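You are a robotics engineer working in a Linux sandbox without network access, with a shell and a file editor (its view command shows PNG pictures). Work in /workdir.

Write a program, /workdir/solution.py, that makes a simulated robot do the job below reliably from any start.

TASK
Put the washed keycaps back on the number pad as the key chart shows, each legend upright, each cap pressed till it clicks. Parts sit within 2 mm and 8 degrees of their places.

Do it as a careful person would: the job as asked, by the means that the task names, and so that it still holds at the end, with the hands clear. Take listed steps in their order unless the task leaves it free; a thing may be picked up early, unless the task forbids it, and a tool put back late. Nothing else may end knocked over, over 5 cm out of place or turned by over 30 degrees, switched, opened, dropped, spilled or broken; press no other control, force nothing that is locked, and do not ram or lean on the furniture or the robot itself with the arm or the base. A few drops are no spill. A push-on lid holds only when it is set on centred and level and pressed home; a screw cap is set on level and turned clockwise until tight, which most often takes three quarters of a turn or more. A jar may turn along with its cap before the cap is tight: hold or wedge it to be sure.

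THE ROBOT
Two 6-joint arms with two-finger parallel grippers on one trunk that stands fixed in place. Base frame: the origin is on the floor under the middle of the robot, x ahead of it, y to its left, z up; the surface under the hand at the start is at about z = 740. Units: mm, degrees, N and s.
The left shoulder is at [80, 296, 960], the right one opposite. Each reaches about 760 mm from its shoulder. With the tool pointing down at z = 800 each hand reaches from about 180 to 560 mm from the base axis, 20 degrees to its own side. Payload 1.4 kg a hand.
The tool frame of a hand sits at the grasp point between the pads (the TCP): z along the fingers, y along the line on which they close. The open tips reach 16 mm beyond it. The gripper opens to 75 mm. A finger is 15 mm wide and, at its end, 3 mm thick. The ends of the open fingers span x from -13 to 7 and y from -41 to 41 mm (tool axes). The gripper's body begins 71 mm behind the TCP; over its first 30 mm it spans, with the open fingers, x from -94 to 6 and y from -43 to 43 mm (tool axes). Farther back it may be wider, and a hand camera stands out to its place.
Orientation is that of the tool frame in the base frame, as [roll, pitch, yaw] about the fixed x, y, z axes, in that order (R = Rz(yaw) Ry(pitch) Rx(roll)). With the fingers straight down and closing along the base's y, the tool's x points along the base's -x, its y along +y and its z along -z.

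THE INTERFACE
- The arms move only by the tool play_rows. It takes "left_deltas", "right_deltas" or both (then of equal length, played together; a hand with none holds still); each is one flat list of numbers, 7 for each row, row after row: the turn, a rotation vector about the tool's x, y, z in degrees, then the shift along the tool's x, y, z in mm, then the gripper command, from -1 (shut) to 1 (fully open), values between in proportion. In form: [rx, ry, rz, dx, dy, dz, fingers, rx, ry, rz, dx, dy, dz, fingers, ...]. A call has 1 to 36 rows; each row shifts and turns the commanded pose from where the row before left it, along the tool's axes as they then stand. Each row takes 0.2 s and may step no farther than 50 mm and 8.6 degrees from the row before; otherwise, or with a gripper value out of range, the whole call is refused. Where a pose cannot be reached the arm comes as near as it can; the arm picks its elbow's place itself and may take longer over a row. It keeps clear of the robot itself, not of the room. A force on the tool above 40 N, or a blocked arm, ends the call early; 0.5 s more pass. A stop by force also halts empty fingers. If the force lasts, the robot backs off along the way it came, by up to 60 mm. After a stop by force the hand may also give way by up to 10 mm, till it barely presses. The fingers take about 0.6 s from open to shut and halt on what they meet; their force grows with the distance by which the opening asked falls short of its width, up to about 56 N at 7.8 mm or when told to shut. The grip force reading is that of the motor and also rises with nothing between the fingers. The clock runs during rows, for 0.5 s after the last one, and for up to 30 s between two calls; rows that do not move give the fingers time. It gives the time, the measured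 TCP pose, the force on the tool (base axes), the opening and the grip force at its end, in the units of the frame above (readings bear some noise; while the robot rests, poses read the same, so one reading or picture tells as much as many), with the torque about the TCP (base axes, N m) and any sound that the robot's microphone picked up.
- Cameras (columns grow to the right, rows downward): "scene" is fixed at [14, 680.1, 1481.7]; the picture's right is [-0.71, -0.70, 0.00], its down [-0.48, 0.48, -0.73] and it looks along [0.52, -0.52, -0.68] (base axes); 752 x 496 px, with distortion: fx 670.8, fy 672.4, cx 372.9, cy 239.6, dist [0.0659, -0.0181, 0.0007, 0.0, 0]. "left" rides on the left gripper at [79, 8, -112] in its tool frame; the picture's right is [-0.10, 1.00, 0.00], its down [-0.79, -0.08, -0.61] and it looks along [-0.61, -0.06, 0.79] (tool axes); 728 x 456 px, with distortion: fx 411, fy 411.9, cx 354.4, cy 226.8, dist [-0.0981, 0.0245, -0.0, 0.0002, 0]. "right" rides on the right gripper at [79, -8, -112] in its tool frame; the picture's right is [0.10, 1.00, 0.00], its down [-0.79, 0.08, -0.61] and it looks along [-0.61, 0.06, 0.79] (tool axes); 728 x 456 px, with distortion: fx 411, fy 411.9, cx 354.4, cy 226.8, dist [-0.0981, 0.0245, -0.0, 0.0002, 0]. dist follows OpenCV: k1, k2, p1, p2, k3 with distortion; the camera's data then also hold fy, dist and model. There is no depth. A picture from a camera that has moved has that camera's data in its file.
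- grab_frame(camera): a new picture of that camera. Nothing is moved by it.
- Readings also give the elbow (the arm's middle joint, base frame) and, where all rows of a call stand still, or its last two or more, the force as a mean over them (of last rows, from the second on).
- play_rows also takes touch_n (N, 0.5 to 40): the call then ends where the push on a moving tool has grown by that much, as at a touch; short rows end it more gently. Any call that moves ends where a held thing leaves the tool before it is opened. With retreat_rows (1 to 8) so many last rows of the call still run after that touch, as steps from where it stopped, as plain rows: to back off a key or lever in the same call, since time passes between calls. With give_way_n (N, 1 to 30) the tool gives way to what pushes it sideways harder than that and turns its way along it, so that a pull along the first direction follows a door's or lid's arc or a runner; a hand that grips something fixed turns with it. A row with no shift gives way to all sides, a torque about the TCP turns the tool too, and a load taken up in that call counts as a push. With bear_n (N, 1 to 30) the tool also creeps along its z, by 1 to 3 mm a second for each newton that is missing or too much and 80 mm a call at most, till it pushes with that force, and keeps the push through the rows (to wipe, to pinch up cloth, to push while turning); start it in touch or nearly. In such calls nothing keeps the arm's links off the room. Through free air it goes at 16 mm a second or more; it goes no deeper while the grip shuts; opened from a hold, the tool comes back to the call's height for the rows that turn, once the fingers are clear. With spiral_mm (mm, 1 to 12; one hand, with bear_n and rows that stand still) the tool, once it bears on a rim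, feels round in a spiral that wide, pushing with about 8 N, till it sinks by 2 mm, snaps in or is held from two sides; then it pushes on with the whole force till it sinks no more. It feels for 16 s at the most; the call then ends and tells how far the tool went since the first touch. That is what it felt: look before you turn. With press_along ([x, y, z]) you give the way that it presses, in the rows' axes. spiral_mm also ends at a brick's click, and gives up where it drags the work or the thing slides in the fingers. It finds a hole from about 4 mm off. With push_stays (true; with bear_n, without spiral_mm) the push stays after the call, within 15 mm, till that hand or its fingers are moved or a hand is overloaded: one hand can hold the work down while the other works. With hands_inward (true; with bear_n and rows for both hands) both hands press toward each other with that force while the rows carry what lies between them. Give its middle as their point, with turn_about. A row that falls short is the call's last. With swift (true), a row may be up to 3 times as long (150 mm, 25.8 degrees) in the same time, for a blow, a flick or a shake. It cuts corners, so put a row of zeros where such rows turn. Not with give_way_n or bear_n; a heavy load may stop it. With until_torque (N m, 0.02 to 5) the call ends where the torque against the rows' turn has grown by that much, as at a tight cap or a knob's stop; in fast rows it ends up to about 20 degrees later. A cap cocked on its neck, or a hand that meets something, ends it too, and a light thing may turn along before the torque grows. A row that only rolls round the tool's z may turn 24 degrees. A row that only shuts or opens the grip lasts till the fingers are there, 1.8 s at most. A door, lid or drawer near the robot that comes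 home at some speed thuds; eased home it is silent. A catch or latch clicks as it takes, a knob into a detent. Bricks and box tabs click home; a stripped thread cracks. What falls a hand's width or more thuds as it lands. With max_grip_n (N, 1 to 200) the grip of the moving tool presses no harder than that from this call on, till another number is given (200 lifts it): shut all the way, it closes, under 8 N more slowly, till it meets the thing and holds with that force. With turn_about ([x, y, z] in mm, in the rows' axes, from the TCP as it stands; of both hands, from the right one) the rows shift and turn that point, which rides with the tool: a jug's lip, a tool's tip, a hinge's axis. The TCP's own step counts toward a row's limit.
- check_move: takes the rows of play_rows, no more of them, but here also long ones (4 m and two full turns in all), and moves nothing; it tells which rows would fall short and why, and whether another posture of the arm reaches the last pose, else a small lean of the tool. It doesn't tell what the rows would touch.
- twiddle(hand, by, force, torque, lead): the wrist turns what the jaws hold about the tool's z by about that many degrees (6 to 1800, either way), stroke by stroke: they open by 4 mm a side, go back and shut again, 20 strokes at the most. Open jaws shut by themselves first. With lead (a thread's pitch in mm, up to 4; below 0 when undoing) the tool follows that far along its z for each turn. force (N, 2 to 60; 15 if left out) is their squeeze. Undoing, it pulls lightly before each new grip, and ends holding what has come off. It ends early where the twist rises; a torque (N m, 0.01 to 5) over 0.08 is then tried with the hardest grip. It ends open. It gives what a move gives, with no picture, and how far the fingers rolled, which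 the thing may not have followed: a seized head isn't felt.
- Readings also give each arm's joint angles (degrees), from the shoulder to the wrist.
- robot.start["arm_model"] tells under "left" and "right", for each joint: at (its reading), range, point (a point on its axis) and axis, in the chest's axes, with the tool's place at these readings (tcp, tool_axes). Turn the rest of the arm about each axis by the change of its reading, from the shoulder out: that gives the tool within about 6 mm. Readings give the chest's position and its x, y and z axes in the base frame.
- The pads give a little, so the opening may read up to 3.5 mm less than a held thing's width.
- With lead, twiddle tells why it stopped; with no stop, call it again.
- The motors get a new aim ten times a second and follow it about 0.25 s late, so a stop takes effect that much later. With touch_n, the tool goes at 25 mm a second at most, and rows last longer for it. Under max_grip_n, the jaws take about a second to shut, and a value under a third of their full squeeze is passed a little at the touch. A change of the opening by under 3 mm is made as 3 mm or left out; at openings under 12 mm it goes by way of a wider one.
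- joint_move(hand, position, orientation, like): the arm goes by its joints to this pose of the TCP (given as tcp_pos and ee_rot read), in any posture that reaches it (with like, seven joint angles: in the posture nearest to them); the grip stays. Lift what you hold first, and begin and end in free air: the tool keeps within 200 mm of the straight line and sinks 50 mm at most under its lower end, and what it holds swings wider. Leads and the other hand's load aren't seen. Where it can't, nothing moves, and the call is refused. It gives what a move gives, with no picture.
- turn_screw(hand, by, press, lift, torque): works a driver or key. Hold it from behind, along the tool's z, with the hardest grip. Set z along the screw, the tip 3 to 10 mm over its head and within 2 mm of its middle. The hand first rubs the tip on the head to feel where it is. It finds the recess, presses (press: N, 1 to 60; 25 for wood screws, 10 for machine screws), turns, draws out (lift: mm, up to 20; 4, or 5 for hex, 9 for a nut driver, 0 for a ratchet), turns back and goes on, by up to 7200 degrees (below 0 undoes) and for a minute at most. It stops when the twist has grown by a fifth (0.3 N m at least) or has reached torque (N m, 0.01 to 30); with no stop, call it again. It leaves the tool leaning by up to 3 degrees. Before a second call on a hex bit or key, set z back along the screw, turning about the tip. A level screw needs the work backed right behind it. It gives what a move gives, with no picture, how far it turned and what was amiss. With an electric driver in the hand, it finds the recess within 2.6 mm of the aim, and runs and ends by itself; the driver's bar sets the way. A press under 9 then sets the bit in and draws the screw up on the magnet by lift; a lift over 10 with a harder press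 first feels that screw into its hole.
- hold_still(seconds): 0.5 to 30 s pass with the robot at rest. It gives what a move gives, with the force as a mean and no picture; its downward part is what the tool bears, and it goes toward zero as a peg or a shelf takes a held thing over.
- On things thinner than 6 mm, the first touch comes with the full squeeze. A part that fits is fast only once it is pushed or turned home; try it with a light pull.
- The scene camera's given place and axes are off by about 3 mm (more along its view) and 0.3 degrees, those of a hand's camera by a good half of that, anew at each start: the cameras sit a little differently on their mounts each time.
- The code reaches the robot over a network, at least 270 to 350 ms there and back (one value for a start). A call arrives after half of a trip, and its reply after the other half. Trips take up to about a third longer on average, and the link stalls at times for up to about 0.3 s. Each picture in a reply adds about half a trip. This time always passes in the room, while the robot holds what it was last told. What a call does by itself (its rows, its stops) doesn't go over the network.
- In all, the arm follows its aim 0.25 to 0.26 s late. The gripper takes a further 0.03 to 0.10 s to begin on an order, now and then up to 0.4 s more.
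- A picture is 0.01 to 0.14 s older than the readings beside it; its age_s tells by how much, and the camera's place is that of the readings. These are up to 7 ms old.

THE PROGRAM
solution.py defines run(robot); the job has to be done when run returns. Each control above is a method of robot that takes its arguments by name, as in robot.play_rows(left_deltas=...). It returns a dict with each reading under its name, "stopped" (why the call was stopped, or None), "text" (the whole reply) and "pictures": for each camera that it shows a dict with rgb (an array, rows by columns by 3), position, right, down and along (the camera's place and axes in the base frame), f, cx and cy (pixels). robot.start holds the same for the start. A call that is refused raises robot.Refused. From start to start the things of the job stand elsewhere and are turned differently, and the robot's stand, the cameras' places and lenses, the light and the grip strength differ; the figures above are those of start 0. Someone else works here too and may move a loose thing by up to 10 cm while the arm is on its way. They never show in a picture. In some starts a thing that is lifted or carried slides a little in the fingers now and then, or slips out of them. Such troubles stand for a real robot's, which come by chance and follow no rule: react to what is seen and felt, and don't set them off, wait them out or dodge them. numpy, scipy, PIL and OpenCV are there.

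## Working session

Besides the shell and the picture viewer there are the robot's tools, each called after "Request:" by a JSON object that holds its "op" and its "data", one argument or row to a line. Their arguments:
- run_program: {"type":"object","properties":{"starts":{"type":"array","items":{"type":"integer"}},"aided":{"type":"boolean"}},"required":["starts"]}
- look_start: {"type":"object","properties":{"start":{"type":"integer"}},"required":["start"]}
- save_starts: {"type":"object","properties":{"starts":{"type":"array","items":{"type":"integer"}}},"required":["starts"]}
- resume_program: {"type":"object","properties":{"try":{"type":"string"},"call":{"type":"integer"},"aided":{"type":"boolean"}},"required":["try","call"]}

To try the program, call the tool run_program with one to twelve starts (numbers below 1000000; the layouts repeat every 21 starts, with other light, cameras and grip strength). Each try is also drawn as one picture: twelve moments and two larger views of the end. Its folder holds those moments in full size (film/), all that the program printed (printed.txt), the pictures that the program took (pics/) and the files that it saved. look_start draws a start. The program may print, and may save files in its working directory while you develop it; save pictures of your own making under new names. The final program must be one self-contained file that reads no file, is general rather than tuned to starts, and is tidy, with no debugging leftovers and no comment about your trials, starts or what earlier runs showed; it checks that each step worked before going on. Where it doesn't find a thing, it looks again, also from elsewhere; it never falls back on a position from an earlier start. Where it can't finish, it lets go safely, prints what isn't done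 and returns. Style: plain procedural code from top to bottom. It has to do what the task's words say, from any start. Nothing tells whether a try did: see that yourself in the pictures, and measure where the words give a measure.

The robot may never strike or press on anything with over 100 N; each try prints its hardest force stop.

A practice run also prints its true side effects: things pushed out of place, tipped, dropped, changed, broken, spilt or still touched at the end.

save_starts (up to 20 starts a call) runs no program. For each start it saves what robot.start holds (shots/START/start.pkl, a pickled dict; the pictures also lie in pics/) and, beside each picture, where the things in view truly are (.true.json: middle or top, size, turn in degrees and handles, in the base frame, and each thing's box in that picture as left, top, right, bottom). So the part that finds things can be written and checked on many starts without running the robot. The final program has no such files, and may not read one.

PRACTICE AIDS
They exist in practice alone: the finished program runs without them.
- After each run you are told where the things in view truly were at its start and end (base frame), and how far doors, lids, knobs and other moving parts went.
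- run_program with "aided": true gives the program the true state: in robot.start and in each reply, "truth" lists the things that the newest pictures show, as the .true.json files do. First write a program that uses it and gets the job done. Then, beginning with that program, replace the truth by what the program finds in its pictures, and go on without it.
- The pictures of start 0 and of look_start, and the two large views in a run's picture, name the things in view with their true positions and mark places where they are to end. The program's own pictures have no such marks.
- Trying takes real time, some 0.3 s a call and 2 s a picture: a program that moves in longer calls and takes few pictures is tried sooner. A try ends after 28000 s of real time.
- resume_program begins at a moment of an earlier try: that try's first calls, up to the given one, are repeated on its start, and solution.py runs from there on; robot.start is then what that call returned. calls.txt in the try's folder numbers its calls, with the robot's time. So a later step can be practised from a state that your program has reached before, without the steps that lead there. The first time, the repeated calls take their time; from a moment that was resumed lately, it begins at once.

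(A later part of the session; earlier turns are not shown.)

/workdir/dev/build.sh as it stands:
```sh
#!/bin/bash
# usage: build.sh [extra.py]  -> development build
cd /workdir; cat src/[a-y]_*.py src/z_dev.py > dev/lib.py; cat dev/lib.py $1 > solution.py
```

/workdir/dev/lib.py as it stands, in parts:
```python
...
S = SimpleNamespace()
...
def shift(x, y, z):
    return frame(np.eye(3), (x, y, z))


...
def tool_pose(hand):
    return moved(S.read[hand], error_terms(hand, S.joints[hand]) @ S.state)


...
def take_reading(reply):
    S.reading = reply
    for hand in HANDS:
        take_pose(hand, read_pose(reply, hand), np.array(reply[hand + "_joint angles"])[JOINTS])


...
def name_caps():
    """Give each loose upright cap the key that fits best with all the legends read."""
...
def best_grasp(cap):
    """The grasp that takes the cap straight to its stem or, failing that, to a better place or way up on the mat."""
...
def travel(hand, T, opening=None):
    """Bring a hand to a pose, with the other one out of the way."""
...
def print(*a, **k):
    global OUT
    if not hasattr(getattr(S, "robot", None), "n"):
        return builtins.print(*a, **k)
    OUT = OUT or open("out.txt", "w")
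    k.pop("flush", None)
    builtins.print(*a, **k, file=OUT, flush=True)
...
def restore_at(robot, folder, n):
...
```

```bash
cd /workdir && cat > dev/x2.py <<'E'
import re,sys,glob,numpy as np
F=np.array([0.46,1.4,0.5,0.7,0.64,0.6])
tot=0
for f in sorted(sum([glob.glob('runs/%s_start*/out.txt'%b) for b in sys.argv[1:]],[])):
    L=open(f).read().split('\n'); prev=None; last={}
    for i,l in enumerate(L):
        m=re.match(r'\s+#(\d+) t (\d+) (\w)\s+(\d+) rows p (\[.*?\]) aim-q \[(.*?)\] F (\[.*?\])',l)
        if m:
            prev=(m,last.get(m[3])); last[m[3]]=m[5]
        if l.strip().startswith('went'):
            tot+=1
            m,b=prev; e=np.array(m[6].split(),float)
            if abs(e[2])>1.15 or abs(e[3])>1.5 or 'stopped' in L[i-1]:
                print(f[5:-8],'#'+m[1],m[3],m[4],'from',b,'to',m[5],e,m[7],'STOP' if 'stopped' in L[i-1] else '')
print(tot)
E
python3 dev/x2.py 033 035
```

```text
033_start10 #174 l 11 from [475.3, 78.6, 823.4] to [526.5, -50.4, 793.4] [-0.05  0.42 -1.33  0.41  0.01  0.04] [-2.3, 1.5, -0.4] 
033_start10 #225 l 23 from [341.8, 195.5, 785.3] to [541.7, 43.2, 810.5] [-0.    0.58 -1.64  0.81  0.34  0.03] [-2.9, 1.5, -0.8] 
033_start10 #589 r 14 from [374.3, 78.0, 795.6] to [481.0, 78.5, 820.2] [-0.06  0.36 -1.16  0.49  0.18  0.1 ] [-4.1, -4.4, -1.7] 
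033_start11 #234 r 22 from [473.5, -109.6, 783.4] to [445.0, -62.4, 783.3] [ 0.05  0.41 -1.24  0.39 -0.01 -0.28] [-1.1, -0.7, 0.1] 
033_start11 #377 l 13 from [489.9, 6.2, 825.2] to [502.1, 46.4, 828.6] [-0.02  0.34 -1.27  0.32  0.1  -0.17] [-0.3, 0.7, 0.2] 
033_start11 #380 l 16 from [502.1, 46.4, 828.6] to [602.7, 121.0, 796.5] [-0.01 -0.17 -1.36  0.22  0.06  0.28] [-4.4, 1.6, -1.4] 
033_start11 #426 l 26 from [285.1, 469.6, 950.6] to [696.8, 330.4, 806.0] [ 0.02 -1.05  1.16 -0.61 -0.08  0.14] [0.5, 0.1, -0.9] 
033_start11 #457 l 11 from [483.2, 202.1, 794.9] to [497.7, 47.6, 819.7] [-0.18  0.41 -1.19  0.59 -0.12  0.16] [-4.8, 3.2, -0.4] 
033_start11 #569 r 16 from [495.4, -165.7, 785.2] to [481.9, 68.2, 815.1] [-0.12  0.55 -1.41  0.9   0.06 -0.07] [-8.4, -8.1, -1.6] 
033_start13 #208 l 11 from [529.8, 20.9, 811.7] to [507.2, 58.4, 828.8] [-0.02 -0.6   1.6  -1.   -0.3  -0.05] [-1.2, 1.4, 0.4] 
033_start13 #212 r 28 from [296.3, -459.8, 955.5] to [613.8, -136.7, 800.5] [ 0.01 -1.84  5.57 -2.54  0.4   0.16] [-2.8, -0.6, 1.7] 
033_start13 #433 l 15 from [505.4, 39.9, 816.9] to [506.6, 59.3, 828.1] [ 0.11  0.75 -1.21  0.46 -0.11 -0.06] [-9.2, 4.9, -1.6] 
033_start13 #680 l 14 from [531.8, 44.1, 789.3] to [503.9, 58.7, 804.4] [ 0.04 -1.58 -2.06  2.08  0.37  0.2 ] [-1.0, 0.1, -7.3] 
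033_start13 #686 l 7 from [500.1, 103.7, 844.2] to [466.9, 44.4, 843.8] [-0.2  -2.75 -1.37  0.77  0.13  0.03] [-0.6, 1.1, -8.7] 
033_start13 #689 l 9 from [466.9, 44.4, 843.8] to [410.4, 81.4, 845.3] [ 0.02 -2.43 -1.12  3.59  0.12 -0.1 ] [4.3, -3.5, -6.9] 
033_start13 #695 l 13 from [470.3, 44.2, 842.7] to [377.1, 34.0, 851.4] [ 0.   -1.59 -1.1   3.32  0.23  0.18] [0.0, -0.3, -6.6] 
033_start13 #698 l 13 from [377.1, 34.0, 851.4] to [430.0, -11.0, 843.1] [-0.06 -2.72 -1.01 -1.6   0.26 -0.12] [6.1, -5.1, -6.1] 
033_start13 #701 l 25 from [430.0, -11.0, 843.1] to [334.9, 423.8, 846.8] [-0.03 -2.14 -0.4   4.96 -0.05  0.28] [2.0, 2.1, -7.1] 
033_start13 #704 l 14 from [334.9, 423.8, 846.8] to [536.0, 366.2, 846.5] [-0.17 -1.99 -1.48 -1.65  0.18 -0.32] [-0.5, 0.1, -7.0] 
033_start13 #707 l 16 from [536.0, 366.2, 846.5] to [297.7, 467.9, 941.5] [-0.02 -1.75 -0.56  2.35  0.07  0.17] [2.5, 1.2, -5.6] 
033_start13 #726 l 14 from [297.7, 467.9, 941.5] to [436.6, 469.0, 852.2] [ 0.06 -1.6  -0.89  3.21  0.25 -0.06] [-2.8, -1.3, -6.9] 
033_start13 #732 l 10 from [542.8, 298.8, 843.0] to [539.4, 300.9, 849.3] [ 0.03 -1.98 -1.54  0.56  0.3   0.26] [-1.8, 0.2, -7.2] 
033_start13 #735 l 10 from [539.4, 300.9, 849.3] to [540.9, 300.3, 841.3] [ 0.04 -2.84 -1.18 -1.62  0.37 -0.3 ] [3.4, -1.0, -6.5] 
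033_start13 #738 l 14 from [540.9, 300.3, 841.3] to [349.9, 383.7, 847.3] [-0.01 -2.13 -0.3   4.83  0.14  0.3 ] [2.6, 1.9, -7.5] 
033_start13 #741 l 12 from [349.9, 383.7, 847.3] to [456.5, 414.8, 851.8] [ 0.01 -1.31 -1.44  3.7   0.07 -0.2 ] [-8.7, -1.9, -7.9] 
033_start13 #744 l 13 from [456.5, 414.8, 851.8] to [537.3, 367.5, 842.6] [-0.02 -2.78 -1.04 -1.52  0.31  0.01] [6.5, 1.0, -5.7] 
033_start13 #747 l 17 from [537.3, 367.5, 842.6] to [335.5, 176.2, 847.1] [-0.01 -2.   -0.56  4.96  0.38  0.11] [1.7, -1.3, -8.0] 
033_start13 #750 l 13 from [335.5, 176.2, 847.1] to [499.4, 103.3, 850.0] [-0.09 -1.82 -1.66  0.94  0.3  -0.36] [0.5, -1.4, -7.4] 
033_start13 #753 l 9 from [499.4, 103.3, 850.0] to [437.6, 130.9, 845.9] [-0.1  -2.44 -0.92  3.58  0.31  0.18] [2.3, -0.7, -7.7] 
033_start13 #756 l 13 from [437.6, 130.9, 845.9] to [469.6, 44.0, 842.8] [ 0.05 -2.63 -1.24 -1.35  0.39 -0.3 ] [4.2, -2.1, -7.3] 
033_start13 #759 l 14 from [469.6, 44.0, 842.8] to [350.7, 217.3, 847.4] [ 0.14 -2.06 -0.38  4.84  0.2   0.45] [4.3, -1.4, -7.4] 
033_start13 #762 l 13 from [350.7, 217.3, 847.4] to [542.2, 302.0, 849.5] [ 0.11 -2.16 -1.17  0.89  0.06 -0.06] [-0.3, -0.1, -6.7] 
033_start13 #765 l 9 from [542.2, 302.0, 849.5] to [466.9, 358.6, 845.2] [ 0.08 -2.59 -0.93  3.25  0.17  0.26] [-5.1, -0.6, -7.8] 
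033_start13 #768 l 22 from [466.9, 358.6, 845.2] to [427.9, -9.8, 843.2] [-0.05 -2.82 -1.37  0.84  0.39 -0.21] [-0.5, -0.5, -7.8] 
033_start13 #771 l 9 from [427.9, -9.8, 843.2] to [376.8, 33.2, 845.1] [-0.03 -2.58 -0.86  3.56  0.4   0.15] [-2.5, 2.5, -7.5] 
033_start13 #774 l 18 from [376.8, 33.2, 845.1] to [358.2, 342.6, 847.2] [ 0.05 -2.08 -0.43  4.84  0.03 -0.12] [1.5, -0.6, -8.0] 
033_start13 #777 l 12 from [358.2, 342.6, 847.2] to [535.9, 368.3, 844.9] [-0.   -2.14 -1.62 -1.36  0.03  0.03] [-4.2, -1.0, -6.5] 
033_start13 #780 l 16 from [535.9, 368.3, 844.9] to [298.2, 468.0, 939.9] [ 0.01 -1.81 -0.83  2.77  0.17  0.2 ] [2.3, 1.6, -6.4] 
033_start13 #795 l 10 from [298.2, 468.0, 939.9] to [332.2, 420.6, 853.4] [-0.08 -0.8  -0.94  4.15  0.4   0.05] [-3.7, -1.7, -6.7] 
033_start13 #798 l 13 from [332.2, 420.6, 853.4] to [521.8, 432.9, 850.1] [-0.01 -1.76 -1.75  1.06  0.33 -0.18] [-0.7, 0.4, -5.5] 
033_start13 #801 l 10 from [521.8, 432.9, 850.1] to [541.8, 296.7, 842.9] [-0.45 -2.82 -0.84 -1.87  0.26 -0.1 ] [4.9, -0.6, -7.4] 
033_start13 #804 l 7 from [541.8, 296.7, 842.9] to [534.5, 231.5, 840.5] [-0.29 -2.59 -1.76 -1.37  0.17 -0.04] [-3.7, 0.6, -9.0] 
033_start13 #807 l 16 from [534.5, 231.5, 840.5] to [436.3, 469.9, 851.2] [ 0.11 -1.67 -0.99  3.38  0.12  0.29] [0.9, 0.7, -6.5] 
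033_start13 #810 l 20 from [436.3, 469.9, 851.2] to [316.3, 137.8, 847.8] [ 0.02 -2.04 -0.28  4.82  0.62 -0.05] [4.2, -2.4, -7.6] 
033_start13 #813 l 13 from [316.3, 137.8, 847.8] to [500.9, 103.5, 849.5] [ 0.03 -1.98 -1.48  1.11  0.51  0.15] [-6.3, 2.9, -7.2] 
033_start13 #819 l 14 from [524.1, 167.8, 841.5] to [534.3, 370.0, 839.4] [ 0.15 -2.76 -1.75 -1.2  -0.22 -0.01] [-3.4, 0.7, -8.2] 
033_start13 #822 l 16 from [534.3, 370.0, 839.4] to [298.1, 466.9, 940.3] [-0.03 -1.75 -0.84  2.61  0.37  0.07] [3.4, 1.9, -6.1] 
033_start13 #836 l 25 from [298.1, 466.9, 940.3] to [499.9, 103.8, 850.0] [-0.08 -2.   -1.33  0.69  0.09 -0.34] [-2.2, 1.7, -7.0] 
033_start13 #839 l 9 from [499.9, 103.8, 850.0] to [438.2, 131.0, 845.6] [-0.07 -2.58 -0.73  3.54  0.22  0.02] [2.6, -0.6, -7.7] 
033_start13 #842 l 13 from [438.2, 131.0, 845.6] to [468.6, 43.9, 841.4] [-0.05 -2.72 -1.39 -1.32  0.37 -0.1 ] [3.0, -0.7, -5.2] 
033_start13 #845 l 14 from [468.6, 43.9, 841.4] to [349.9, 217.3, 847.7] [ 0.1  -1.77 -0.74  5.02  0.14  0.31] [2.5, 1.0, -7.1] 
033_start13 #848 l 13 from [349.9, 217.3, 847.7] to [541.1, 300.8, 849.6] [ 0.01 -1.95 -1.53  0.94  0.12 -0.25] [-4.6, -0.2, -8.2] 
033_start13 #851 l 9 from [541.1, 300.8, 849.6] to [467.9, 359.3, 846.0] [ 0.15 -2.36 -1.07  3.56  0.1   0.14] [5.5, 1.2, -5.9] 
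033_start13 #854 l 22 from [467.9, 359.3, 846.0] to [429.4, -10.0, 845.3] [ 0.02 -2.59 -1.33  0.97  0.3  -0.24] [0.0, -0.1, -7.3] 
033_start13 #857 l 9 from [429.4, -10.0, 845.3] to [376.0, 33.3, 844.3] [-0.09 -2.78 -0.76  3.36  0.39  0.1 ] [7.8, -6.6, -7.2] 
033_start13 #860 l 18 from [376.0, 33.3, 844.3] to [358.4, 342.7, 847.5] [-0.01 -2.   -0.45  4.87 -0.04  0.21] [0.8, -0.1, -7.7] 
033_start13 #863 l 12 from [358.4, 342.7, 847.5] to [535.0, 368.1, 846.5] [ 0.01 -1.82 -1.78 -1.52 -0.02 -0.33] [-3.7, -0.7, -8.0] 
033_start13 #866 l 17 from [535.0, 368.1, 846.5] to [296.9, 467.5, 941.3] [ 0.07 -1.58 -0.82  2.43  0.17  0.27] [2.8, 1.7, -5.7] 
033_start13 #881 l 10 from [296.9, 467.5, 941.3] to [331.2, 420.8, 853.3] [ 0.04 -0.83 -1.    4.04  0.38  0.06] [-1.8, -0.3, -6.7] 
033_start13 #884 l 13 from [331.2, 420.8, 853.3] to [522.5, 433.1, 849.1] [-0.   -2.15 -1.28  0.88  0.31 -0.26] [0.5, 0.2, -6.0] 
033_start13 #887 l 10 from [522.5, 433.1, 849.1] to [541.6, 299.0, 841.5] [-0.22 -2.87 -1.09 -1.56  0.18  0.2 ] [5.1, -1.6, -6.5] 
033_start13 #890 l 8 from [541.6, 299.0, 841.5] to [534.4, 232.4, 838.1] [-0.13 -2.9  -1.78 -1.25  0.24 -0.35] [-0.7, -0.7, -7.9] 
033_start14 #20 l 13 from [337.0, 379.2, 871.0] to [538.6, 366.9, 869.2] [-0.08  0.51 -1.49  0.69 -0.02  0.06] [-3.5, -0.7, -0.6] 
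033_start14 #195 r 29 from [293.9, -464.4, 953.5] to [561.9, 1.2, 794.8] [-0.12  0.43 -1.31  0.43  0.01  0.1 ] [-7.2, -2.6, 0.3] 
033_start14 #280 l 10 from [504.0, 155.6, 825.7] to [620.2, 138.0, 791.9] [-0.09 -1.    1.7  -0.88 -0.09 -0.11] [-7.3, 2.1, -0.3] 
033_start14 #471 l 12 from [502.3, 154.8, 824.5] to [625.6, 92.2, 788.0] [-0.05  0.58 -1.86  0.74 -0.2   0.04] [-6.9, 1.8, -0.1] 
033_start14 #585 l 15 from [348.6, 300.1, 866.6] to [373.6, 41.3, 871.1] [-0.16  0.75 -1.43  0.6  -0.02  0.1 ] [-2.3, 1.6, -0.4] 
033_start14 #605 r 9 from [434.2, 15.5, 874.1] to [374.2, -34.2, 870.4] [-0.1  -0.73  1.21 -0.47 -0.04  0.04] [-0.5, -0.2, -1.2] 
033_start15 #6 l 10 from [430.6, 132.7, 869.4] to [506.4, 107.4, 828.5] [-0.   -0.53  1.43 -0.59  0.11 -0.17] [-2.0, 0.5, 1.1] 
033_start15 #71 l 10 from [562.1, 72.2, 810.7] to [503.8, 110.7, 819.9] [-0.09 -0.1  -1.19  0.44  0.01 -0.22] [-4.1, 1.6, -1.4] 
033_start15 #111 l 11 from [562.1, 91.4, 810.0] to [503.8, 110.5, 823.4] [-0.15  0.52 -1.58  0.58 -0.06 -0.23] [-5.7, 2.5, -1.2] 
033_start15 #149 r 28 from [295.2, 37.9, 796.3] to [523.7, 79.6, 823.3] [-0.04  0.58 -1.35  0.42  0.38 -0.05] [-0.2, -0.5, -0.5] 
033_start15 #169 r 20 from [459.3, -41.0, 792.9] to [533.1, 97.7, 817.3] [ 0.1  -1.28  1.5  -1.29  0.26  0.16] [7.3, 6.6, -0.8] 
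033_start15 #248 l 13 from [541.4, 111.0, 808.1] to [513.9, 106.4, 830.5] [-0.11 -0.11  1.42 -0.   -0.03 -0.13] [2.1, -0.7, 1.6] 
033_start15 #290 l 13 from [542.1, 130.8, 808.2] to [514.8, 108.2, 830.9] [ 0.06 -0.72  2.74 -0.91  0.1   0.24] [3.0, -1.2, 1.1] 
033_start15 #356 l 11 from [423.6, 95.6, 784.2] to [521.2, 111.9, 805.7] [ 0.04  0.33 -1.32  0.62  0.11 -0.09] [-5.4, 1.9, -1.0] 
033_start15 #486 l 15 from [502.5, 92.9, 807.9] to [514.4, 104.9, 830.0] [-0.06 -0.35  1.71 -0.06 -0.03 -0.14] [2.5, -0.3, 0.4] 
033_start15 #565 l 17 from [506.1, 129.4, 811.9] to [507.8, 108.0, 823.3] [ 0.02  0.39 -1.33  0.53  0.15  0.03] [0.4, -0.1, -0.4] 
033_start15 #630 l 29 from [741.1, 341.4, 772.8] to [641.6, 337.4, 815.7] [ 0.06  0.08 -1.21  0.67 -0.01  0.08] [-6.2, 0.1, -2.0] 
033_start15 #668 l 15 from [293.0, 452.8, 952.7] to [524.9, 425.7, 867.3] [-0.17  1.03 -2.42  1.1  -0.14 -0.07] [-4.1, -0.7, 0.3] 
033_start15 #767 l 11 from [512.5, 100.6, 860.5] to [439.1, -4.5, 867.8] [-0.17  0.64 -1.59  0.62 -0.14  0.39] [-7.9, 7.0, -1.7] 
033_start16 #4 l 20 from None to [429.3, 134.8, 870.6] [ 0.06  0.85 -1.24  0.29  0.41 -0.04] [-5.7, 3.7, -0.4] 
033_start16 #48 l 33 from [361.1, 0.3, 790.6] to [557.5, 21.2, 817.8] [ 0.02  0.69 -1.73  0.69 -0.15  0.11] [-7.6, 4.4, -0.9] 
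033_start16 #276 l 12 from [539.0, 36.4, 815.5] to [504.9, 55.8, 826.6] [ 0.04 -0.91  1.33 -0.99  0.04 -0.1 ] [3.9, -1.5, 0.5] 
033_start17 #28 l 11 from [516.9, 102.8, 863.2] to [506.5, 108.0, 866.5] [-0.21  0.69 -1.53  0.58 -0.11 -0.07] [-4.1, 2.0, -1.5] 
033_start17 #95 l 22 from [296.7, 456.1, 955.8] to [573.4, 269.6, 786.4] [-0.22  0.51 -1.78  0.82 -0.13 -0.14] [-7.5, 1.0, -1.0] 
033_start17 #268 l 10 from [422.3, -70.9, 777.6] to [536.9, 26.2, 813.0] [ 0.08 -0.48  1.61 -0.83 -0.08 -0.17] [-1.3, 1.2, 0.3] 
033_start17 #349 r 30 from [295.2, -458.8, 953.9] to [515.7, -30.8, 794.1] [-0.16  0.66 -1.21  0.7  -0.35 -0.19] [-2.6, -1.0, 0.3] 
033_start17 #684 r 10 from [537.9, -231.5, 864.2] to [432.4, -133.5, 874.3] [-0.51 -0.3   1.34 -0.84  0.04 -0.2 ] [-8.9, -2.3, -1.2] 
033_start17 #763 l 15 from [345.1, 338.2, 868.4] to [550.5, 233.4, 863.0] [-0.02  0.54 -1.17  0.17 -0.02  0.16] [-4.6, 0.7, -1.3] 
033_start17 #801 r 15 from [293.4, -456.8, 953.5] to [459.1, -354.1, 869.8] [ 0.06  0.72 -1.75  0.75  0.11  0.02] [-3.2, 1.9, -0.9] 
033_start19 #42 r 16 from [553.9, -230.9, 868.3] to [372.5, -42.1, 870.1] [ 0.05  0.67 -1.43  0.64  0.13  0.47] [-2.1, -2.2, 0.5] 
033_start19 #149 l 12 from [557.1, 56.9, 815.6] to [503.2, 59.4, 828.0] [ 0.15  0.83 -1.63  0.57 -0.17 -0.08] [-1.4, 1.0, 0.1] 
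033_start19 #364 l 13 from [524.2, 35.2, 819.1] to [501.2, 57.8, 820.3] [-0.1   0.08 -1.99  0.61 -0.07 -0.14] [4.8, -3.9, 0.3] 
033_start19 #447 l 35 from [293.6, 463.7, 955.4] to [417.5, -86.0, 796.3] [-0.01  0.37 -1.18  0.38 -0.13 -0.2 ] [-3.5, 4.2, -1.1] 
033_start19 #467 l 14 from [494.5, 16.9, 818.1] to [503.0, 56.3, 827.6] [-0.09  0.93 -2.01  0.62 -0.01 -0.27] [-4.5, 3.1, 0.2] 
033_start19 #488 l 15 from [502.2, 35.9, 816.0] to [507.7, 52.8, 832.9] [-0.16 -0.41  1.91 -0.98 -0.21 -0.37] [-10.6, 6.4, 0.0] 
033_start4 #87 l 18 from [545.3, 213.4, 789.6] to [542.9, 235.4, 865.3] [-0.01  0.66 -2.13  0.85  0.06  0.33] [-2.0, 0.8, -0.2] 
033_start4 #172 l 16 from [480.3, 87.5, 820.0] to [679.7, 323.5, 773.5] [ 0.11 -0.   -1.26  0.26 -0.08  0.25] [-6.9, 1.3, 0.2] 
033_start4 #326 l 22 from [421.2, 131.0, 780.7] to [544.7, 68.6, 803.0] [-0.05  0.37 -1.6   0.65  0.2   0.16] [-7.3, 4.2, -1.5] 
033_start4 #381 l 22 from [484.2, 87.8, 821.0] to [519.5, 166.2, 795.9] [ 0.04 -0.54  1.23 -1.12 -0.21 -0.23] [-9.3, 1.9, -0.7] 
033_start4 #661 l 15 from [344.4, 372.1, 874.5] to [551.5, 363.7, 870.3] [ 0.05 -1.33  2.74 -0.68  0.11 -0.01] [5.3, 0.9, 0.6] 
033_start4 #664 l 12 from [551.5, 363.7, 870.3] to [552.8, 298.2, 852.3] [-0.05 -0.4  -1.18 -0.29  0.03  0.01] [-3.9, 0.0, -1.5] 
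033_start4 #695 l 15 from [339.8, 369.0, 878.6] to [552.7, 363.6, 874.4] [-0.02 -0.14  1.42  0.35 -0.02 -0.06] [5.2, 1.3, 2.8] 
033_start4 #698 l 12 from [552.7, 363.6, 874.4] to [552.4, 297.9, 853.4] [-0.07 -0.25 -1.45 -0.13 -0.   -0.22] [-4.3, -0.8, -3.0] 
033_start4 #705 l 11 from [515.7, 106.8, 856.0] to [440.1, 5.0, 867.7] [-0.02  0.47 -1.29  0.41  0.12 -0.04] [-5.5, 3.8, -1.3] 
033_start4 #720 l 16 from [299.1, 445.2, 955.2] to [537.9, 427.5, 874.1] [ 0.03 -0.06  1.24  0.25  0.02 -0.14] [1.7, 1.8, 0.3] 
033_start4 #723 l 12 from [537.9, 427.5, 874.1] to [549.5, 363.3, 855.0] [-0.01 -0.17 -1.17 -0.11  0.04 -0.23] [-1.6, -0.2, -2.1] 
033_start4 #794 l 16 from [300.6, 448.0, 953.8] to [539.8, 428.1, 875.0] [-0.06 -0.69  2.7  -0.39 -0.11 -0.22] [6.0, 2.7, 1.2] 
033_start4 #803 l 12 from [557.7, 300.9, 858.0] to [558.1, 298.9, 872.6] [-0.   -0.68  2.23 -0.05  0.06 -0.15] [5.4, -1.1, 1.5] 
033_start4 #806 l 12 from [558.1, 298.9, 872.6] to [550.0, 364.1, 855.3] [-0.   -0.03 -1.22 -0.01 -0.01 -0.12] [-5.1, -0.8, -0.7] 
033_start4 #815 l 12 from [515.1, 109.0, 872.6] to [537.5, 170.6, 857.5] [-0.01  0.03 -1.35 -0.07 -0.01 -0.04] [-2.6, 1.4, -2.3] 
033_start4 #823 r 7 from [552.6, -297.7, 871.9] to [548.0, -227.8, 871.9] [-0.27  0.35 -1.18  0.18 -0.07 -0.  ] [-1.8, -0.3, -0.3] 
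033_start7 #106 l 12 from [562.6, 161.2, 814.1] to [500.1, 159.7, 823.7] [-0.08  0.42 -1.24  0.32 -0.09 -0.13] [-1.2, 0.8, -0.7] 
033_start7 #303 l 13 from [521.6, 159.6, 811.8] to [502.1, 159.3, 824.7] [-0.05  0.61 -1.25  0.41 -0.19 -0.11] [-3.0, 1.4, 0.3] 
033_start7 #512 r 46 from [704.0, -97.1, 771.1] to [616.2, -125.8, 819.2] [ 0.11  0.34 -1.55  0.79  0.1   0.24] [-5.6, -1.8, -1.0] 
033_start7 #531 r 6 from [719.4, -101.4, 764.8] to [718.5, -100.5, 765.2] [ 0.14  0.26 -1.38  0.67  0.07  0.22] [6.3, 1.9, -1.5] 
035_start1 #418 l 26 from [500.9, 103.2, 825.5] to [292.7, 472.0, 952.1] [ 0.04  0.46 -1.18  0.77 -0.11  0.33] [-0.8, -1.0, -1.9] 
035_start1 #419 r 29 from [293.7, -461.1, 956.6] to [544.9, -40.2, 792.4] [-0.09  0.41 -1.46  0.34 -0.35  0.06] [-5.0, -1.4, -0.6] 
035_start12 #499 r 32 from [295.5, -471.0, 956.1] to [629.1, 26.2, 801.2] [-0.05  0.46 -1.29 -0.15  0.06 -0.05] [-8.1, -4.7, 0.6] 
035_start13 #6 l 10 from [432.2, 134.2, 871.5] to [499.0, 57.4, 826.4] [-0.03  0.61 -1.21  0.63 -0.15  0.02] [-2.7, 0.5, 0.1] 
035_start13 #91 r 14 from [555.2, -40.0, 783.2] to [556.3, 35.6, 807.6] [-0.13  0.28 -1.32  0.51  0.29  0.05] [-6.7, -6.3, -1.4] 
035_start13 #440 l 15 from [503.5, 38.2, 813.4] to [507.9, 55.2, 831.6] [-0.12  1.05 -1.2   0.8  -0.26  0.05] [-7.4, 4.3, -0.6] 
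035_start13 #525 r 25 from [295.6, -460.8, 955.3] to [639.3, -188.9, 787.6] [-0.15  0.43 -1.69  0.53  0.29 -0.02] [-4.0, 0.1, -0.2] 
035_start14 #171 l 11 from [502.6, 156.5, 824.1] to [564.7, 5.7, 791.4] [-0.12  0.18 -1.4   0.76 -0.02 -0.06] [-5.1, 2.2, -1.3] 
035_start15 #6 l 10 from [430.4, 132.6, 868.2] to [508.5, 107.1, 830.5] [-0.04 -0.32  1.49 -0.28 -0.05  0.02] [3.3, -2.1, 2.2] 
035_start15 #10 r 32 from [295.8, -465.8, 952.6] to [482.4, 68.8, 825.9] [-0.05 -0.73  1.3  -0.16  0.73 -0.46] [2.3, 2.5, -0.6] 
035_start15 #162 r 21 from [457.9, -40.9, 788.7] to [543.0, 104.3, 830.7] [ 0.12 -1.62  4.23 -0.7  -0.36  0.34] [-10.2, -9.7, 4.0] 
035_start15 #165 r 19 from [543.0, 104.3, 830.7] to [460.7, -2.4, 779.3] [ 0.18 -0.84 -1.4  -1.83 -0.18  0.01] [0.0, 1.9, -1.2] 
035_start15 #180 l 22 from [549.1, 14.9, 815.0] to [780.4, 336.5, 792.7] [ 0.38  0.45 -1.35 -0.   -0.1  -0.12] [-0.9, 0.8, -0.5] 
035_start15 #191 l 26 from [749.9, 327.0, 785.5] to [657.4, 321.5, 815.0] [ 0.03 -1.53  2.01 -1.37  0.03  0.15] [6.7, 0.5, -1.7] 
035_start15 #290 l 13 from [563.2, 110.7, 808.6] to [511.4, 109.0, 827.8] [ 0.06 -0.46  1.43 -0.28  0.05 -0.04] [2.4, -2.3, 1.5] 
035_start15 #368 l 13 from [540.6, 111.6, 806.2] to [511.9, 108.0, 828.7] [-0.03 -0.38  1.5  -0.36  0.03 -0.25] [-3.2, 1.6, -0.5] 
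035_start15 #402 l 13 from [543.1, 128.2, 810.7] to [514.0, 107.5, 831.3] [ 0.08 -0.55  2.45 -0.74  0.09 -0.1 ] [-1.6, 0.2, 0.0] 
035_start15 #438 l 14 from [519.2, 93.3, 808.6] to [513.6, 107.3, 830.3] [ 0.06 -0.44  1.92 -0.44  0.06  0.11] [4.4, -2.3, 0.8] 
035_start15 #476 l 14 from [522.3, 111.6, 806.4] to [513.8, 105.3, 831.4] [-0.02 -0.39  2.11 -0.51  0.07  0.21] [4.3, -1.0, 1.7] 
035_start15 #586 l 15 from [502.7, 93.3, 806.4] to [512.8, 105.9, 828.9] [ 0.1  -0.78  2.27 -0.74  0.24 -0.14] [1.9, -1.9, 1.2] 
035_start17 #28 l 11 from [516.4, 104.4, 860.9] to [505.7, 108.2, 866.0] [-0.18  0.59 -1.46  0.49 -0.21 -0.2 ] [-2.5, 1.4, -2.3] 
035_start17 #51 r 14 from [325.2, -184.8, 867.0] to [479.4, -40.8, 867.6] [-0.04  0.66 -1.4   0.26  0.22 -0.19] [-6.5, -2.3, -1.1] 
035_start17 #181 l 8 from [479.3, 83.3, 818.6] to [517.8, 153.3, 786.9] [ 0.31  0.45 -1.63  0.78  0.01  0.25] [-2.4, 2.0, -1.8] 
035_start17 #690 r 20 from [556.0, -295.6, 783.0] to [482.6, 62.9, 812.8] [-0.13  0.87 -1.75  0.98  0.22  0.24] [-3.7, -3.4, -1.0] 
035_start18 #20 l 12 from [338.4, 378.2, 868.0] to [542.8, 366.6, 873.9] [ 0.   -0.58  1.27 -1.15  0.1   0.06] [2.8, 0.9, 0.0] 
035_start18 #128 l 16 from [502.0, 57.0, 824.8] to [702.2, 246.1, 793.4] [-0.   -0.77  1.22 -1.19 -0.18 -0.19] [7.6, -0.4, 0.1] 
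035_start18 #500 r 30 from [396.7, 79.4, 793.0] to [519.8, 84.3, 825.6] [-0.09 -0.04  1.46 -1.04  0.21  0.16] [-6.1, -6.0, 0.2] 
035_start18 #539 l 14 from [489.6, 16.3, 815.6] to [505.7, 52.8, 827.5] [-0.09 -0.9   1.67 -0.9  -0.25 -0.5 ] [-8.0, 4.7, -0.5] 
035_start18 #593 l 14 from [500.1, 53.2, 815.1] to [498.5, 54.9, 817.5] [-0.13 -0.48 -1.46  0.23 -0.08 -0.18] [3.5, -2.2, -0.9] 
035_start18 #649 l 15 from [481.4, 34.5, 816.6] to [504.7, 51.5, 827.4] [ 0.03 -1.04  1.87 -1.07  0.07 -0.12] [-3.3, 1.1, -0.5] 
035_start2 #50 r 21 from [534.8, -212.7, 784.5] to [555.3, 27.7, 821.0] [-0.04  0.75 -1.26  0.81  0.23 -0.03] [1.3, 1.3, 0.4] 
035_start2 #298 r 29 from [289.1, -463.7, 954.0] to [591.7, -26.5, 800.1] [-0.16  0.32 -1.36  0.69 -0.    0.22] [1.3, -0.3, 0.2] 
035_start2 #560 r 19 from [480.0, -257.7, 789.5] to [480.1, 72.4, 816.8] [-0.19  0.47 -1.28  0.26 -0.1  -0.02] [-5.9, -5.6, -1.7] 
035_start4 #22 l 12 from [549.2, 366.8, 870.1] to [548.5, 300.7, 854.1] [ 0.01 -0.39 -1.83 -0.45 -0.03  0.16] [-4.2, 0.0, -2.8] 
035_start4 #62 r 25 from [373.1, -183.4, 787.5] to [561.7, 23.9, 817.7] [ 0.21 -0.72  1.34 -0.83  0.35  0.12] [-5.7, -4.2, -0.7] 
035_start4 #131 l 21 from [330.4, 270.6, 782.1] to [562.8, 70.5, 803.5] [ 0.07  0.25 -1.16  0.14  0.17 -0.2 ] [-0.8, 0.9, -0.1] 
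035_start4 #146 l 19 from [482.6, 86.8, 820.2] to [695.9, 328.6, 771.5] [ 0.19 -1.6   1.2   0.01  0.17  0.11] [14.3, 0.0, -2.6] 
035_start4 #149 l 15 from [695.9, 328.6, 771.5] to [546.9, 363.5, 860.6] [0. 0. 0. 0. 0. 0.] [-6.7, -1.9, -1.4] STOP
035_start4 #152 l 13 from [546.9, 363.5, 860.6] to [556.1, 298.4, 872.7] [-0.07 -0.7   2.09 -0.3  -0.03 -0.11] [7.2, 0.6, 1.7] 
035_start4 #155 l 14 from [556.1, 298.4, 872.7] to [700.2, 327.2, 770.7] [ 0.05 -2.84  3.73 -1.86  0.26  0.16] [12.2, 0.7, -1.5] 
035_start4 #168 l 14 from [686.9, 324.8, 773.8] to [552.3, 299.1, 854.7] [-0.01  0.07 -1.8   0.22 -0.18 -0.25] [-4.8, -0.5, -1.8] 
035_start4 #173 l 14 from [527.4, 215.1, 817.2] to [693.5, 326.7, 787.1] [ 0.01 -0.07  1.46 -0.46  0.31  0.21] [7.0, -0.7, 1.2] 
035_start4 #244 r 35 from [288.8, -463.6, 955.5] to [471.1, -47.9, 798.5] [-0.28  0.72 -1.53  0.   -0.03 -0.01] [-5.8, -2.6, -0.6] 
035_start4 #263 l 32 from [298.7, 446.3, 956.2] to [458.6, -39.0, 789.6] [ 0.03  0.55 -1.69  0.99 -0.18 -0.19] [-7.0, 5.3, -0.9] 
035_start4 #448 l 18 from [483.9, 85.4, 819.5] to [685.7, 255.2, 786.7] [ 0.11 -1.6   3.97 -1.31  0.46  0.18] [5.7, -0.5, 0.7] 
035_start4 #513 r 13 from [523.4, -80.2, 788.2] to [500.3, 43.8, 816.6] [-0.19  0.37 -1.2   0.32  0.22  0.16] [-4.2, -3.3, -0.1] 
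035_start7 #175 l 15 from [404.7, 160.5, 785.2] to [527.3, 126.3, 808.2] [ 0.04  0.2  -1.27  0.66  0.12  0.28] [-2.4, 1.9, -0.6] 
035_start7 #581 r 14 from [582.9, -145.7, 779.2] to [441.8, 27.8, 780.7] [-0.48  0.39 -1.19  0.29  0.14 -0.04] [5.1, 6.0, 0.0] 
035_start9 #142 l 12 from [558.7, 55.5, 821.1] to [508.9, 55.5, 833.2] [ 0.11 -0.36  1.78 -0.89  0.03  0.12] [-6.4, 3.1, 0.5] 
035_start9 #182 l 12 from [561.0, 74.4, 817.1] to [504.8, 57.1, 827.0] [-0.02  0.72 -1.69  0.84 -0.26 -0.2 ] [-2.0, 0.8, -0.2] 
035_start9 #246 l 12 from [450.5, -91.7, 786.6] to [540.2, 38.6, 818.9] [ 0.16  0.53 -1.2   0.42 -0.2  -0.03] [-0.1, 0.3, 0.4] 
035_start9 #257 l 12 from [542.1, 36.9, 816.5] to [503.8, 55.8, 826.2] [-0.12  0.77 -1.95  0.93 -0.24 -0.05] [-2.0, 0.3, 0.7] 
035_start9 #279 l 13 from [541.2, 54.6, 823.1] to [507.3, 54.5, 829.5] [ 0.05 -0.8   1.89 -1.16  0.1   0.05] [-0.6, 1.0, -0.4] 
035_start9 #282 l 13 from [507.3, 54.5, 829.5] to [487.0, -155.2, 790.6] [ 0.06 -0.42 -1.41  0.67  0.12  0.07] [9.4, -9.7, -1.3] 
035_start9 #301 l 16 from [541.3, 75.3, 818.4] to [510.6, 53.1, 833.9] [ 0.05 -0.25  1.81 -0.61  0.02  0.06] [-9.2, 5.4, -0.7] 
035_start9 #388 l 12 from [521.2, 36.9, 817.4] to [505.1, 55.4, 827.7] [ 0.06  0.83 -1.72  0.75  0.09 -0.11] [-2.5, 1.6, -0.3] 
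035_start9 #418 r 16 from [451.8, -27.8, 789.5] to [516.0, 59.3, 815.4] [-0.19  0.49 -1.26  0.57 -0.23 -0.11] [-6.5, -5.6, -0.9] 
035_start9 #568 l 15 from [505.3, 52.6, 822.5] to [508.3, 53.3, 833.3] [-0.05 -0.18  1.54 -1.01 -0.06  0.07] [1.4, -1.3, 0.7] 
2867
```

```bash
cd /workdir && cat dev/r3.py; cat > dev/r4.py <<'E'
def run(robot):
    restore_at(robot, "035_start4", 145)
    name_caps()
    cap = [c for c in S.caps if c.key == "Num"][0]
    grasp = best_grasp(cap)
    T = shift(0, 0, 32) @ cap.T @ grasp.grip
    back = tool_pose("left")
    for rep in range(3):
        travel("left", T, 35)
        r = S.robot.grab_frame(camera="left")
        builtins.print(sorted(r.keys()) if rep == 0 else "")
        for i in range(10):
            r = S.robot.hold_still(seconds=0.5)
            builtins.print(r["time_s"], r["left_tcp_pos"], r["left_joint angles"], r["left_force"])
        take_reading(r)
        travel("left", back, 75)
        for i in range(3):
            r = S.robot.hold_still(seconds=0.5)
            builtins.print("  back", r["time_s"], r["left_tcp_pos"], r["left_joint angles"], r["left_force"])
        take_reading(r)
E
bash dev/build.sh dev/r4.py
```

```text
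def run(robot):
    restore_at(robot, "033_start13", 676)
    h = "left"
    S.fresh[h] = 40
    send(h, [15.4]); send(h, [15.4] * 2)
    for z in (3, 3, 25):
        rise(h, z); snapshot(h); print(true_of_key("9"))
    import builtins; builtins.print(open("out.txt").read())
```

Request:
{"op": "resume_program", "data": {
  "try": "035_start4",
  "call": 145,
  "aided": true
}}

```text
start 4: the program ran to its end; ended at 419 s after 52 calls; force stops 0; side effects: none; picture: runs/036_start4/film.png
truly, at the start (base frame, mm): num lock keycap middle [687.0, 328.0, 746.0], turned 31.0 degrees; slash keycap middle [331.0, 266.0, 746.0], turned 158.0 degrees; star keycap middle [535.0, 205.0, 746.0], turned 114.0 degrees; minus keycap middle [372.0, -184.0, 746.0], turned -46.0 degrees; digit seven keycap middle [465.0, 153.0, 746.0], turned 126.0 degrees; digit eight keycap middle [421.0, 127.0, 746.0], turned 97.0 degrees; digit nine keycap middle [474.0, -54.0, 746.0], turned 41.0 degrees; plus keycap middle [318.0, -90.0, 746.0], turned 114.0 degrees; digit four keycap middle [310.0, 80.0, 746.0], turned 149.0 degrees; digit five keycap middle [475.0, -123.0, 746.0], turned 11.0 degrees; digit six keycap middle [515.0, 156.0, 746.0], turned 76.0 degrees; digit one keycap middle [346.0, 381.0, 746.0], turned -160.0 degrees; digit two keycap middle [478.0, -198.0, 746.0], turned 163.0 degrees; digit three keycap middle [523.0, -83.0, 746.0], turned -64.0 degrees; enter keycap middle [668.0, 255.0, 746.0], turned -56.0 degrees; digit zero keycap middle [575.0, -126.0, 746.0], turned 132.0 degrees
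truly, at the end (base frame, mm): num lock keycap middle [687.0, 328.0, 746.0], turned 31.0 degrees; digit nine keycap middle [474.0, -54.0, 746.0], turned 41.0 degrees; plus keycap middle [318.0, -90.0, 746.0], turned 114.0 degrees; digit five keycap middle [475.0, -123.0, 746.0], turned 11.0 degrees; digit one keycap middle [346.0, 381.0, 746.0], turned -160.0 degrees; digit two keycap middle [478.0, -198.0, 746.0], turned 163.0 degrees; digit three keycap middle [523.0, -83.0, 746.0], turned -64.0 degrees; enter keycap middle [668.0, 255.0, 746.0], turned -56.0 degrees; digit zero keycap middle [575.0, -126.0, 746.0], turned 132.0 degrees; decimal point keycap middle [379.0, -97.0, 746.0], turned -151.0 degrees; scrap tray middle [361.0, -625.0, 751.0], turned -90.0 degrees; new fan middle [234.0, -635.0, 747.0], turned -78.0 degrees; key chart middle [740.0, -71.0, 873.0], turned -96.0 degrees; mini computer middle [279.0, -800.0, 772.0], turned -90.0 degrees
]
  back 354.2 [475.9, 88.6, 813.7] [26.7, 48.6, 0.0, 72.8, 46.3, 89.5, 0.3] [-4.2, 3.0, -2.3]
  back 355.6 [476.1, 88.5, 813.9] [26.7, 48.6, 0.0, 72.8, 46.3, 89.5, 0.3] [-3.9, 1.1, -1.2]

363.3 [692.7, 328.8, 766.7] [2.3, 83.9, 0.0, 21.2, 41.3, 116.0, 28.1] [8.2, -0.3, -2.7]
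364.7 [692.8, 328.8, 766.6] [2.3, 83.9, 0.0, 21.3, 41.2, 116.0, 28.1] [8.5, 0.6, -2.1]
366.0 [690.9, 328.7, 764.1] [2.3, 83.9, 0.0, 21.7, 41.2, 116.0, 28.1] [8.2, 0.6, -2.9]
367.3 [690.9, 328.7, 764.2] [2.3, 83.9, 0.0, 21.8, 41.2, 116.0, 28.1] [9.1, 0.4, -2.1]
368.6 [690.9, 328.6, 764.3] [2.3, 83.8, 0.0, 21.8, 41.2, 116.0, 28.1] [8.0, -0.3, -2.2]
370.0 [690.9, 328.6, 764.4] [2.3, 83.8, 0.0, 21.8, 41.2, 116.0, 28.1] [9.2, 0.0, -1.1]
371.3 [690.9, 328.5, 764.5] [2.3, 83.8, 0.0, 21.8, 41.2, 116.0, 28.1] [6.5, -0.7, -2.1]
372.7 [690.9, 328.5, 764.6] [2.3, 83.8, 0.0, 21.8, 41.2, 116.0, 28.1] [6.6, 0.4, -2.7]
374.1 [691.0, 328.6, 764.6] [2.3, 83.8, 0.0, 21.9, 41.2, 116.0, 28.1] [6.8, 0.0, -2.1]
375.5 [691.1, 328.6, 764.7] [2.3, 83.8, 0.0, 21.9, 41.2, 116.0, 28.1] [7.4, -0.3, -2.0]
  back 383.2 [475.6, 91.8, 825.1] [26.4, 46.7, 0.0, 73.7, 46.7, 89.5, 0.1] [-3.3, 2.8, -1.1]
  back 384.6 [475.4, 91.9, 824.9] [26.4, 46.6, 0.0, 73.8, 46.7, 89.5, 0.1] [-5.5, 2.6, -1.4]
  back 385.9 [477.6, 90.8, 827.1] [26.4, 46.6, 0.0, 73.3, 46.6, 89.5, 0.1] [-5.2, 1.7, -1.2]

396.0 [694.6, 328.1, 773.4] [2.4, 82.0, 0.0, 24.0, 39.6, 116.2, 28.1] [8.2, 0.5, -1.1]
397.4 [692.8, 328.2, 770.5] [2.4, 82.0, 0.0, 24.4, 39.6, 116.2, 28.1] [9.3, -0.3, -2.5]
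398.6 [692.8, 328.2, 770.5] [2.4, 82.0, 0.0, 24.5, 39.6, 116.2, 28.1] [8.0, -0.4, -1.7]
399.9 [692.8, 328.1, 770.5] [2.4, 82.0, 0.0, 24.5, 39.6, 116.3, 28.1] [8.9, 0.3, -2.1]
401.3 [692.8, 328.1, 770.6] [2.4, 82.0, 0.0, 24.5, 39.6, 116.3, 28.1] [8.4, -0.2, -1.5]
402.6 [692.8, 328.1, 770.6] [2.4, 82.0, 0.0, 24.5, 39.5, 116.3, 28.1] [7.7, -0.6, -1.8]
403.9 [692.8, 328.0, 770.7] [2.4, 81.9, 0.0, 24.5, 39.5, 116.3, 28.1] [6.9, -0.4, -1.5]
405.3 [692.8, 328.0, 770.7] [2.4, 81.9, 0.0, 24.6, 39.5, 116.3, 28.1] [8.2, -0.3, -0.8]
406.6 [692.8, 328.0, 770.8] [2.4, 81.9, 0.0, 24.6, 39.5, 116.3, 28.1] [7.4, -1.3, -2.2]
408.0 [692.7, 328.0, 770.8] [2.4, 81.9, 0.0, 24.6, 39.5, 116.3, 28.1] [7.0, -0.2, -1.6]
  back 415.8 [473.1, 93.4, 812.5] [26.3, 48.3, 0.0, 73.6, 46.5, 89.4, 0.2] [-6.0, 2.3, -0.5]
  back 417.1 [475.8, 92.3, 814.5] [26.3, 48.3, 0.0, 73.1, 46.5, 89.4, 0.2] [-4.8, 1.9, -1.2]
  back 418.4 [476.0, 92.2, 814.6] [26.3, 48.3, 0.0, 73.1, 46.5, 89.4, 0.2] [-5.0, 3.2, -1.1]
```

```bash
cd /workdir && head -18 runs/036_start4/printed.txt | cut -c1-400; cat runs/036_start4/out.txt | cut -c1-200; cat > dev/r4.py <<'E'
def run(robot):
    restore_at(robot, "035_start4", 145)
    name_caps()
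    cap = [c for c in S.caps if c.key == "Num"][0]
    grasp = best_grasp(cap)
    T = shift(0, 0, 32) @ cap.T @ grasp.grip
    back = tool_pose("left")
    rows = []
    for rep in range(3):
        travel("left", T, 35)
        ims = []
        for i in range(6):
            r = S.robot.grab_frame(camera="left")
            ims.append(cv2.resize(r["pictures"]["left"]["rgb"], None, fx=0.35, fy=0.35, interpolation=cv2.INTER_AREA))
            builtins.print(r["time_s"], r["left_tcp_pos"], r["left_joint angles"], r["left_force"])
        rows.append(np.hstack(ims))
        take_reading(r)
        travel("left", back, 75)
    cv2.imwrite("/workdir/dev/v.png", np.vstack(rows)[:, :, ::-1])
    cv2.imwrite("seq.png", np.vstack(rows)[:, :, ::-1])
E
sed -i '/dev\/v.png/d' dev/r4.py; bash dev/build.sh dev/r4.py
```

```text
['pictures', 'stopped', 'taken', 'text', 'truth']
334.5 [695.4, 328.3, 773.7] [2.4, 80.0, 0.0, 28.1, 36.6, 116.1, 27.9] [8.3, 0.7, -0.9]
335.9 [695.4, 328.2, 773.7] [2.4, 80.0, 0.0, 28.2, 36.6, 116.1, 27.9] [8.1, 0.0, -1.6]
337.2 [695.3, 328.2, 773.7] [2.4, 80.0, 0.0, 28.2, 36.6, 116.1, 27.9] [8.4, -0.8, -0.9]
338.6 [695.3, 328.1, 773.7] [2.4, 80.0, 0.0, 28.2, 36.6, 116.1, 27.9] [8.8, -0.1, -2.0]
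339.9 [695.2, 328.0, 773.7] [2.4, 80.0, 0.0, 28.2, 36.6, 116.1, 27.9] [8.5, -0.2, -1.6]
341.3 [695.2, 328.0, 773.7] [2.4, 80.0, 0.0, 28.2, 36.7, 116.1, 27.9] [7.6, 1.0, -1.4]
342.6 [695.1, 327.9, 773.7] [2.4, 80.0, 0.0, 28.2, 36.7, 116.1, 27.9] [7.7, 0.2, -1.1]
343.9 [695.1, 327.9, 773.7] [2.4, 80.0, 0.0, 28.3, 36.7, 116.1, 27.9] [7.9, 0.9, -2.5]
345.3 [695.1, 327.8, 773.7] [2.4, 80.0, 0.0, 28.3, 36.7, 116.1, 27.9] [7.4, -0.6, -0.9]
346.7 [695.0, 327.8, 773.7] [2.4, 80.0, 0.0, 28.3, 36.7, 116.1, 27.9] [7.7, -0.1, -1.3]
  back 352.9 [475.8, 88.6, 813.6] [26.7, 48.6, 0.0, 72.9, 46.3, 89.5, 0.3] [-3.9, 1.4, -1.8]
  back 354.2 [475.9, 88.6, 813.7] [26.7, 48.6, 0.0, 72.8, 46.3, 89.5, 0.3] [-4.2, 3.0, -2.3]
  back 355.6 [476.1, 88.5, 813.9] [26.7, 48.6, 0.0, 72.8, 46.3, 89.5, 0.3] [-3.9, 1.1, -1.2]

363.3 [692.7, 328.8, 766.7] [2.3, 83.9, 0.0, 21.2, 41.3, 116.0, 28.1] [8.2, -0.3, -2.7]
364.7 [692.8, 328.8, 766.6] [2.3, 83.9, 0.0, 21.3, 41.2, 116.0, 28.1] [8.5, 0.6, -2.1]
366.0 [690.9, 328.7, 764.1] [2.3, 83.9, 0.0, 21.7, 41.2, 116.0, 28.1] [8.2, 0.6, -2.9]
   #146 t 333 l 19 rows p [694.5, 328.5, 770.6] aim-q [ 0.15 -1.29  0.45  0.18  0.12  0.27] F [12.3, 0.4, -1.9] w 35.8 0.0 
      went [ -1.79   1.56 -10.76] [-0.15  1.29 -0.45 -0.18 -0.12 -0.27]
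   #158 t 351 l 19 rows p [473.5, 89.8, 811.7] aim-q [-0.26 -0.1  -1.81  0.12 -0.06 -0.31] F [-3.2, 1.4, -2.4] w 74.9 0.1 
      went [-9.73  2.45 -8.66] [ 0.26  0.1   1.81 -0.12  0.06  0.31]
   #163 t 362 l 20 rows p [685.0, 329.1, 753.4] aim-q [ 0.18 -3.5   2.2  -2.39  0.4   0.22] F [7.1, -0.6, -4.3] w 35.8 0.1 
      went [-12.14   1.56 -28.21] [-0.18  3.5  -2.2   2.39 -0.4  -0.22]
   #176 t 382 l 20 rows p [475.0, 92.1, 824.8] aim-q [0. 0. 0. 0. 0. 0.] F [-5.0, 2.8, -0.5] w 74.9 0.0 ['stops so far: 1', 'stopped in row 20 (left hand): the arm was blocked (hand on something outsi
      went [-8.26  4.72  4.43] [-0.03 -1.83  2.22  0.39  0.12  0.11]
   #181 t 394 l 20 rows p [684.6, 328.6, 756.5] aim-q [ 0.08 -2.24  0.24 -1.6   0.17  0.16] F [10.5, -0.2, -3.7] w 34.9 0.0 ['stops so far: 1']
      went [-12.54   1.06 -25.11] [-0.08  2.24 -0.24  1.6  -0.17 -0.16]
   #194 t 414 l 20 rows p [472.6, 93.7, 812.1] aim-q [0. 0. 0. 0. 0. 0.] F [-5.8, 2.6, -1.1] w 74.9 0.1 ['stops so far: 2', 'stopped in row 20 (left hand): the arm was blocked; the commanded pose is n
      went [-10.66   6.32  -8.27] [-0.12 -0.15  2.15  0.17  0.04  0.22]
```

Request:
{"op": "resume_program", "data": {
  "try": "035_start4",
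  "call": 145
}}

```text
start 4: the program crashed; ended at 333 s after 2 calls; force stops 0; side effects: none; picture: runs/037_start4/film.png
truly, at the start (base frame, mm): num lock keycap middle [687.0, 328.0, 746.0], turned 31.0 degrees; slash keycap middle [331.0, 266.0, 746.0], turned 158.0 degrees; star keycap middle [535.0, 205.0, 746.0], turned 114.0 degrees; minus keycap middle [372.0, -184.0, 746.0], turned -46.0 degrees; digit seven keycap middle [465.0, 153.0, 746.0], turned 126.0 degrees; digit eight keycap middle [421.0, 127.0, 746.0], turned 97.0 degrees; digit nine keycap middle [474.0, -54.0, 746.0], turned 41.0 degrees; plus keycap middle [318.0, -90.0, 746.0], turned 114.0 degrees; digit four keycap middle [310.0, 80.0, 746.0], turned 149.0 degrees; digit five keycap middle [475.0, -123.0, 746.0], turned 11.0 degrees; digit six keycap middle [515.0, 156.0, 746.0], turned 76.0 degrees; digit one keycap middle [346.0, 381.0, 746.0], turned -160.0 degrees; digit two keycap middle [478.0, -198.0, 746.0], turned 163.0 degrees; digit three keycap middle [523.0, -83.0, 746.0], turned -64.0 degrees; enter keycap middle [668.0, 255.0, 746.0], turned -56.0 degrees; digit zero keycap middle [575.0, -126.0, 746.0], turned 132.0 degrees
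truly, at the end (base frame, mm): num lock keycap middle [687.0, 328.0, 746.0], turned 31.0 degrees; slash keycap middle [562.0, 59.0, 770.0], turned 91.0 degrees; star keycap middle [562.0, 40.0, 770.0], turned -88.0 degrees; minus keycap middle [561.0, 21.0, 770.0], turned -91.0 degrees; digit seven keycap middle [528.0, 215.0, 746.0], turned 140.0 degrees; digit eight keycap middle [421.0, 127.0, 746.0], turned 97.0 degrees; digit nine keycap middle [474.0, -54.0, 746.0], turned 41.0 degrees; plus keycap middle [318.0, -90.0, 746.0], turned 114.0 degrees; digit four keycap middle [310.0, 80.0, 746.0], turned 149.0 degrees; digit five keycap middle [475.0, -123.0, 746.0], turned 11.0 degrees; digit six keycap middle [515.0, 156.0, 746.0], turned 76.0 degrees; digit one keycap middle [346.0, 381.0, 746.0], turned -160.0 degrees; digit two keycap middle [478.0, -198.0, 746.0], turned 163.0 degrees; digit three keycap middle [523.0, -83.0, 746.0], turned -64.0 degrees; digit zero keycap middle [575.0, -126.0, 746.0], turned 132.0 degrees; decimal point keycap middle [379.0, -97.0, 746.0], turned -151.0 degrees
truly, parts that move: digit zero switch stem slides from 0 (shut) to 3 (open) mm: -0 at the start, -0 to -0 on the way, -0 at the end
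Traceback (most recent call last):
  File "solution.py", line 1925, in run
    builtins.print(r["time_s"], r["left_tcp_pos"], r["left_joint angles"], r["left_force"])
                   ~^^^^^^^^^^
KeyError: 'time_s'
```

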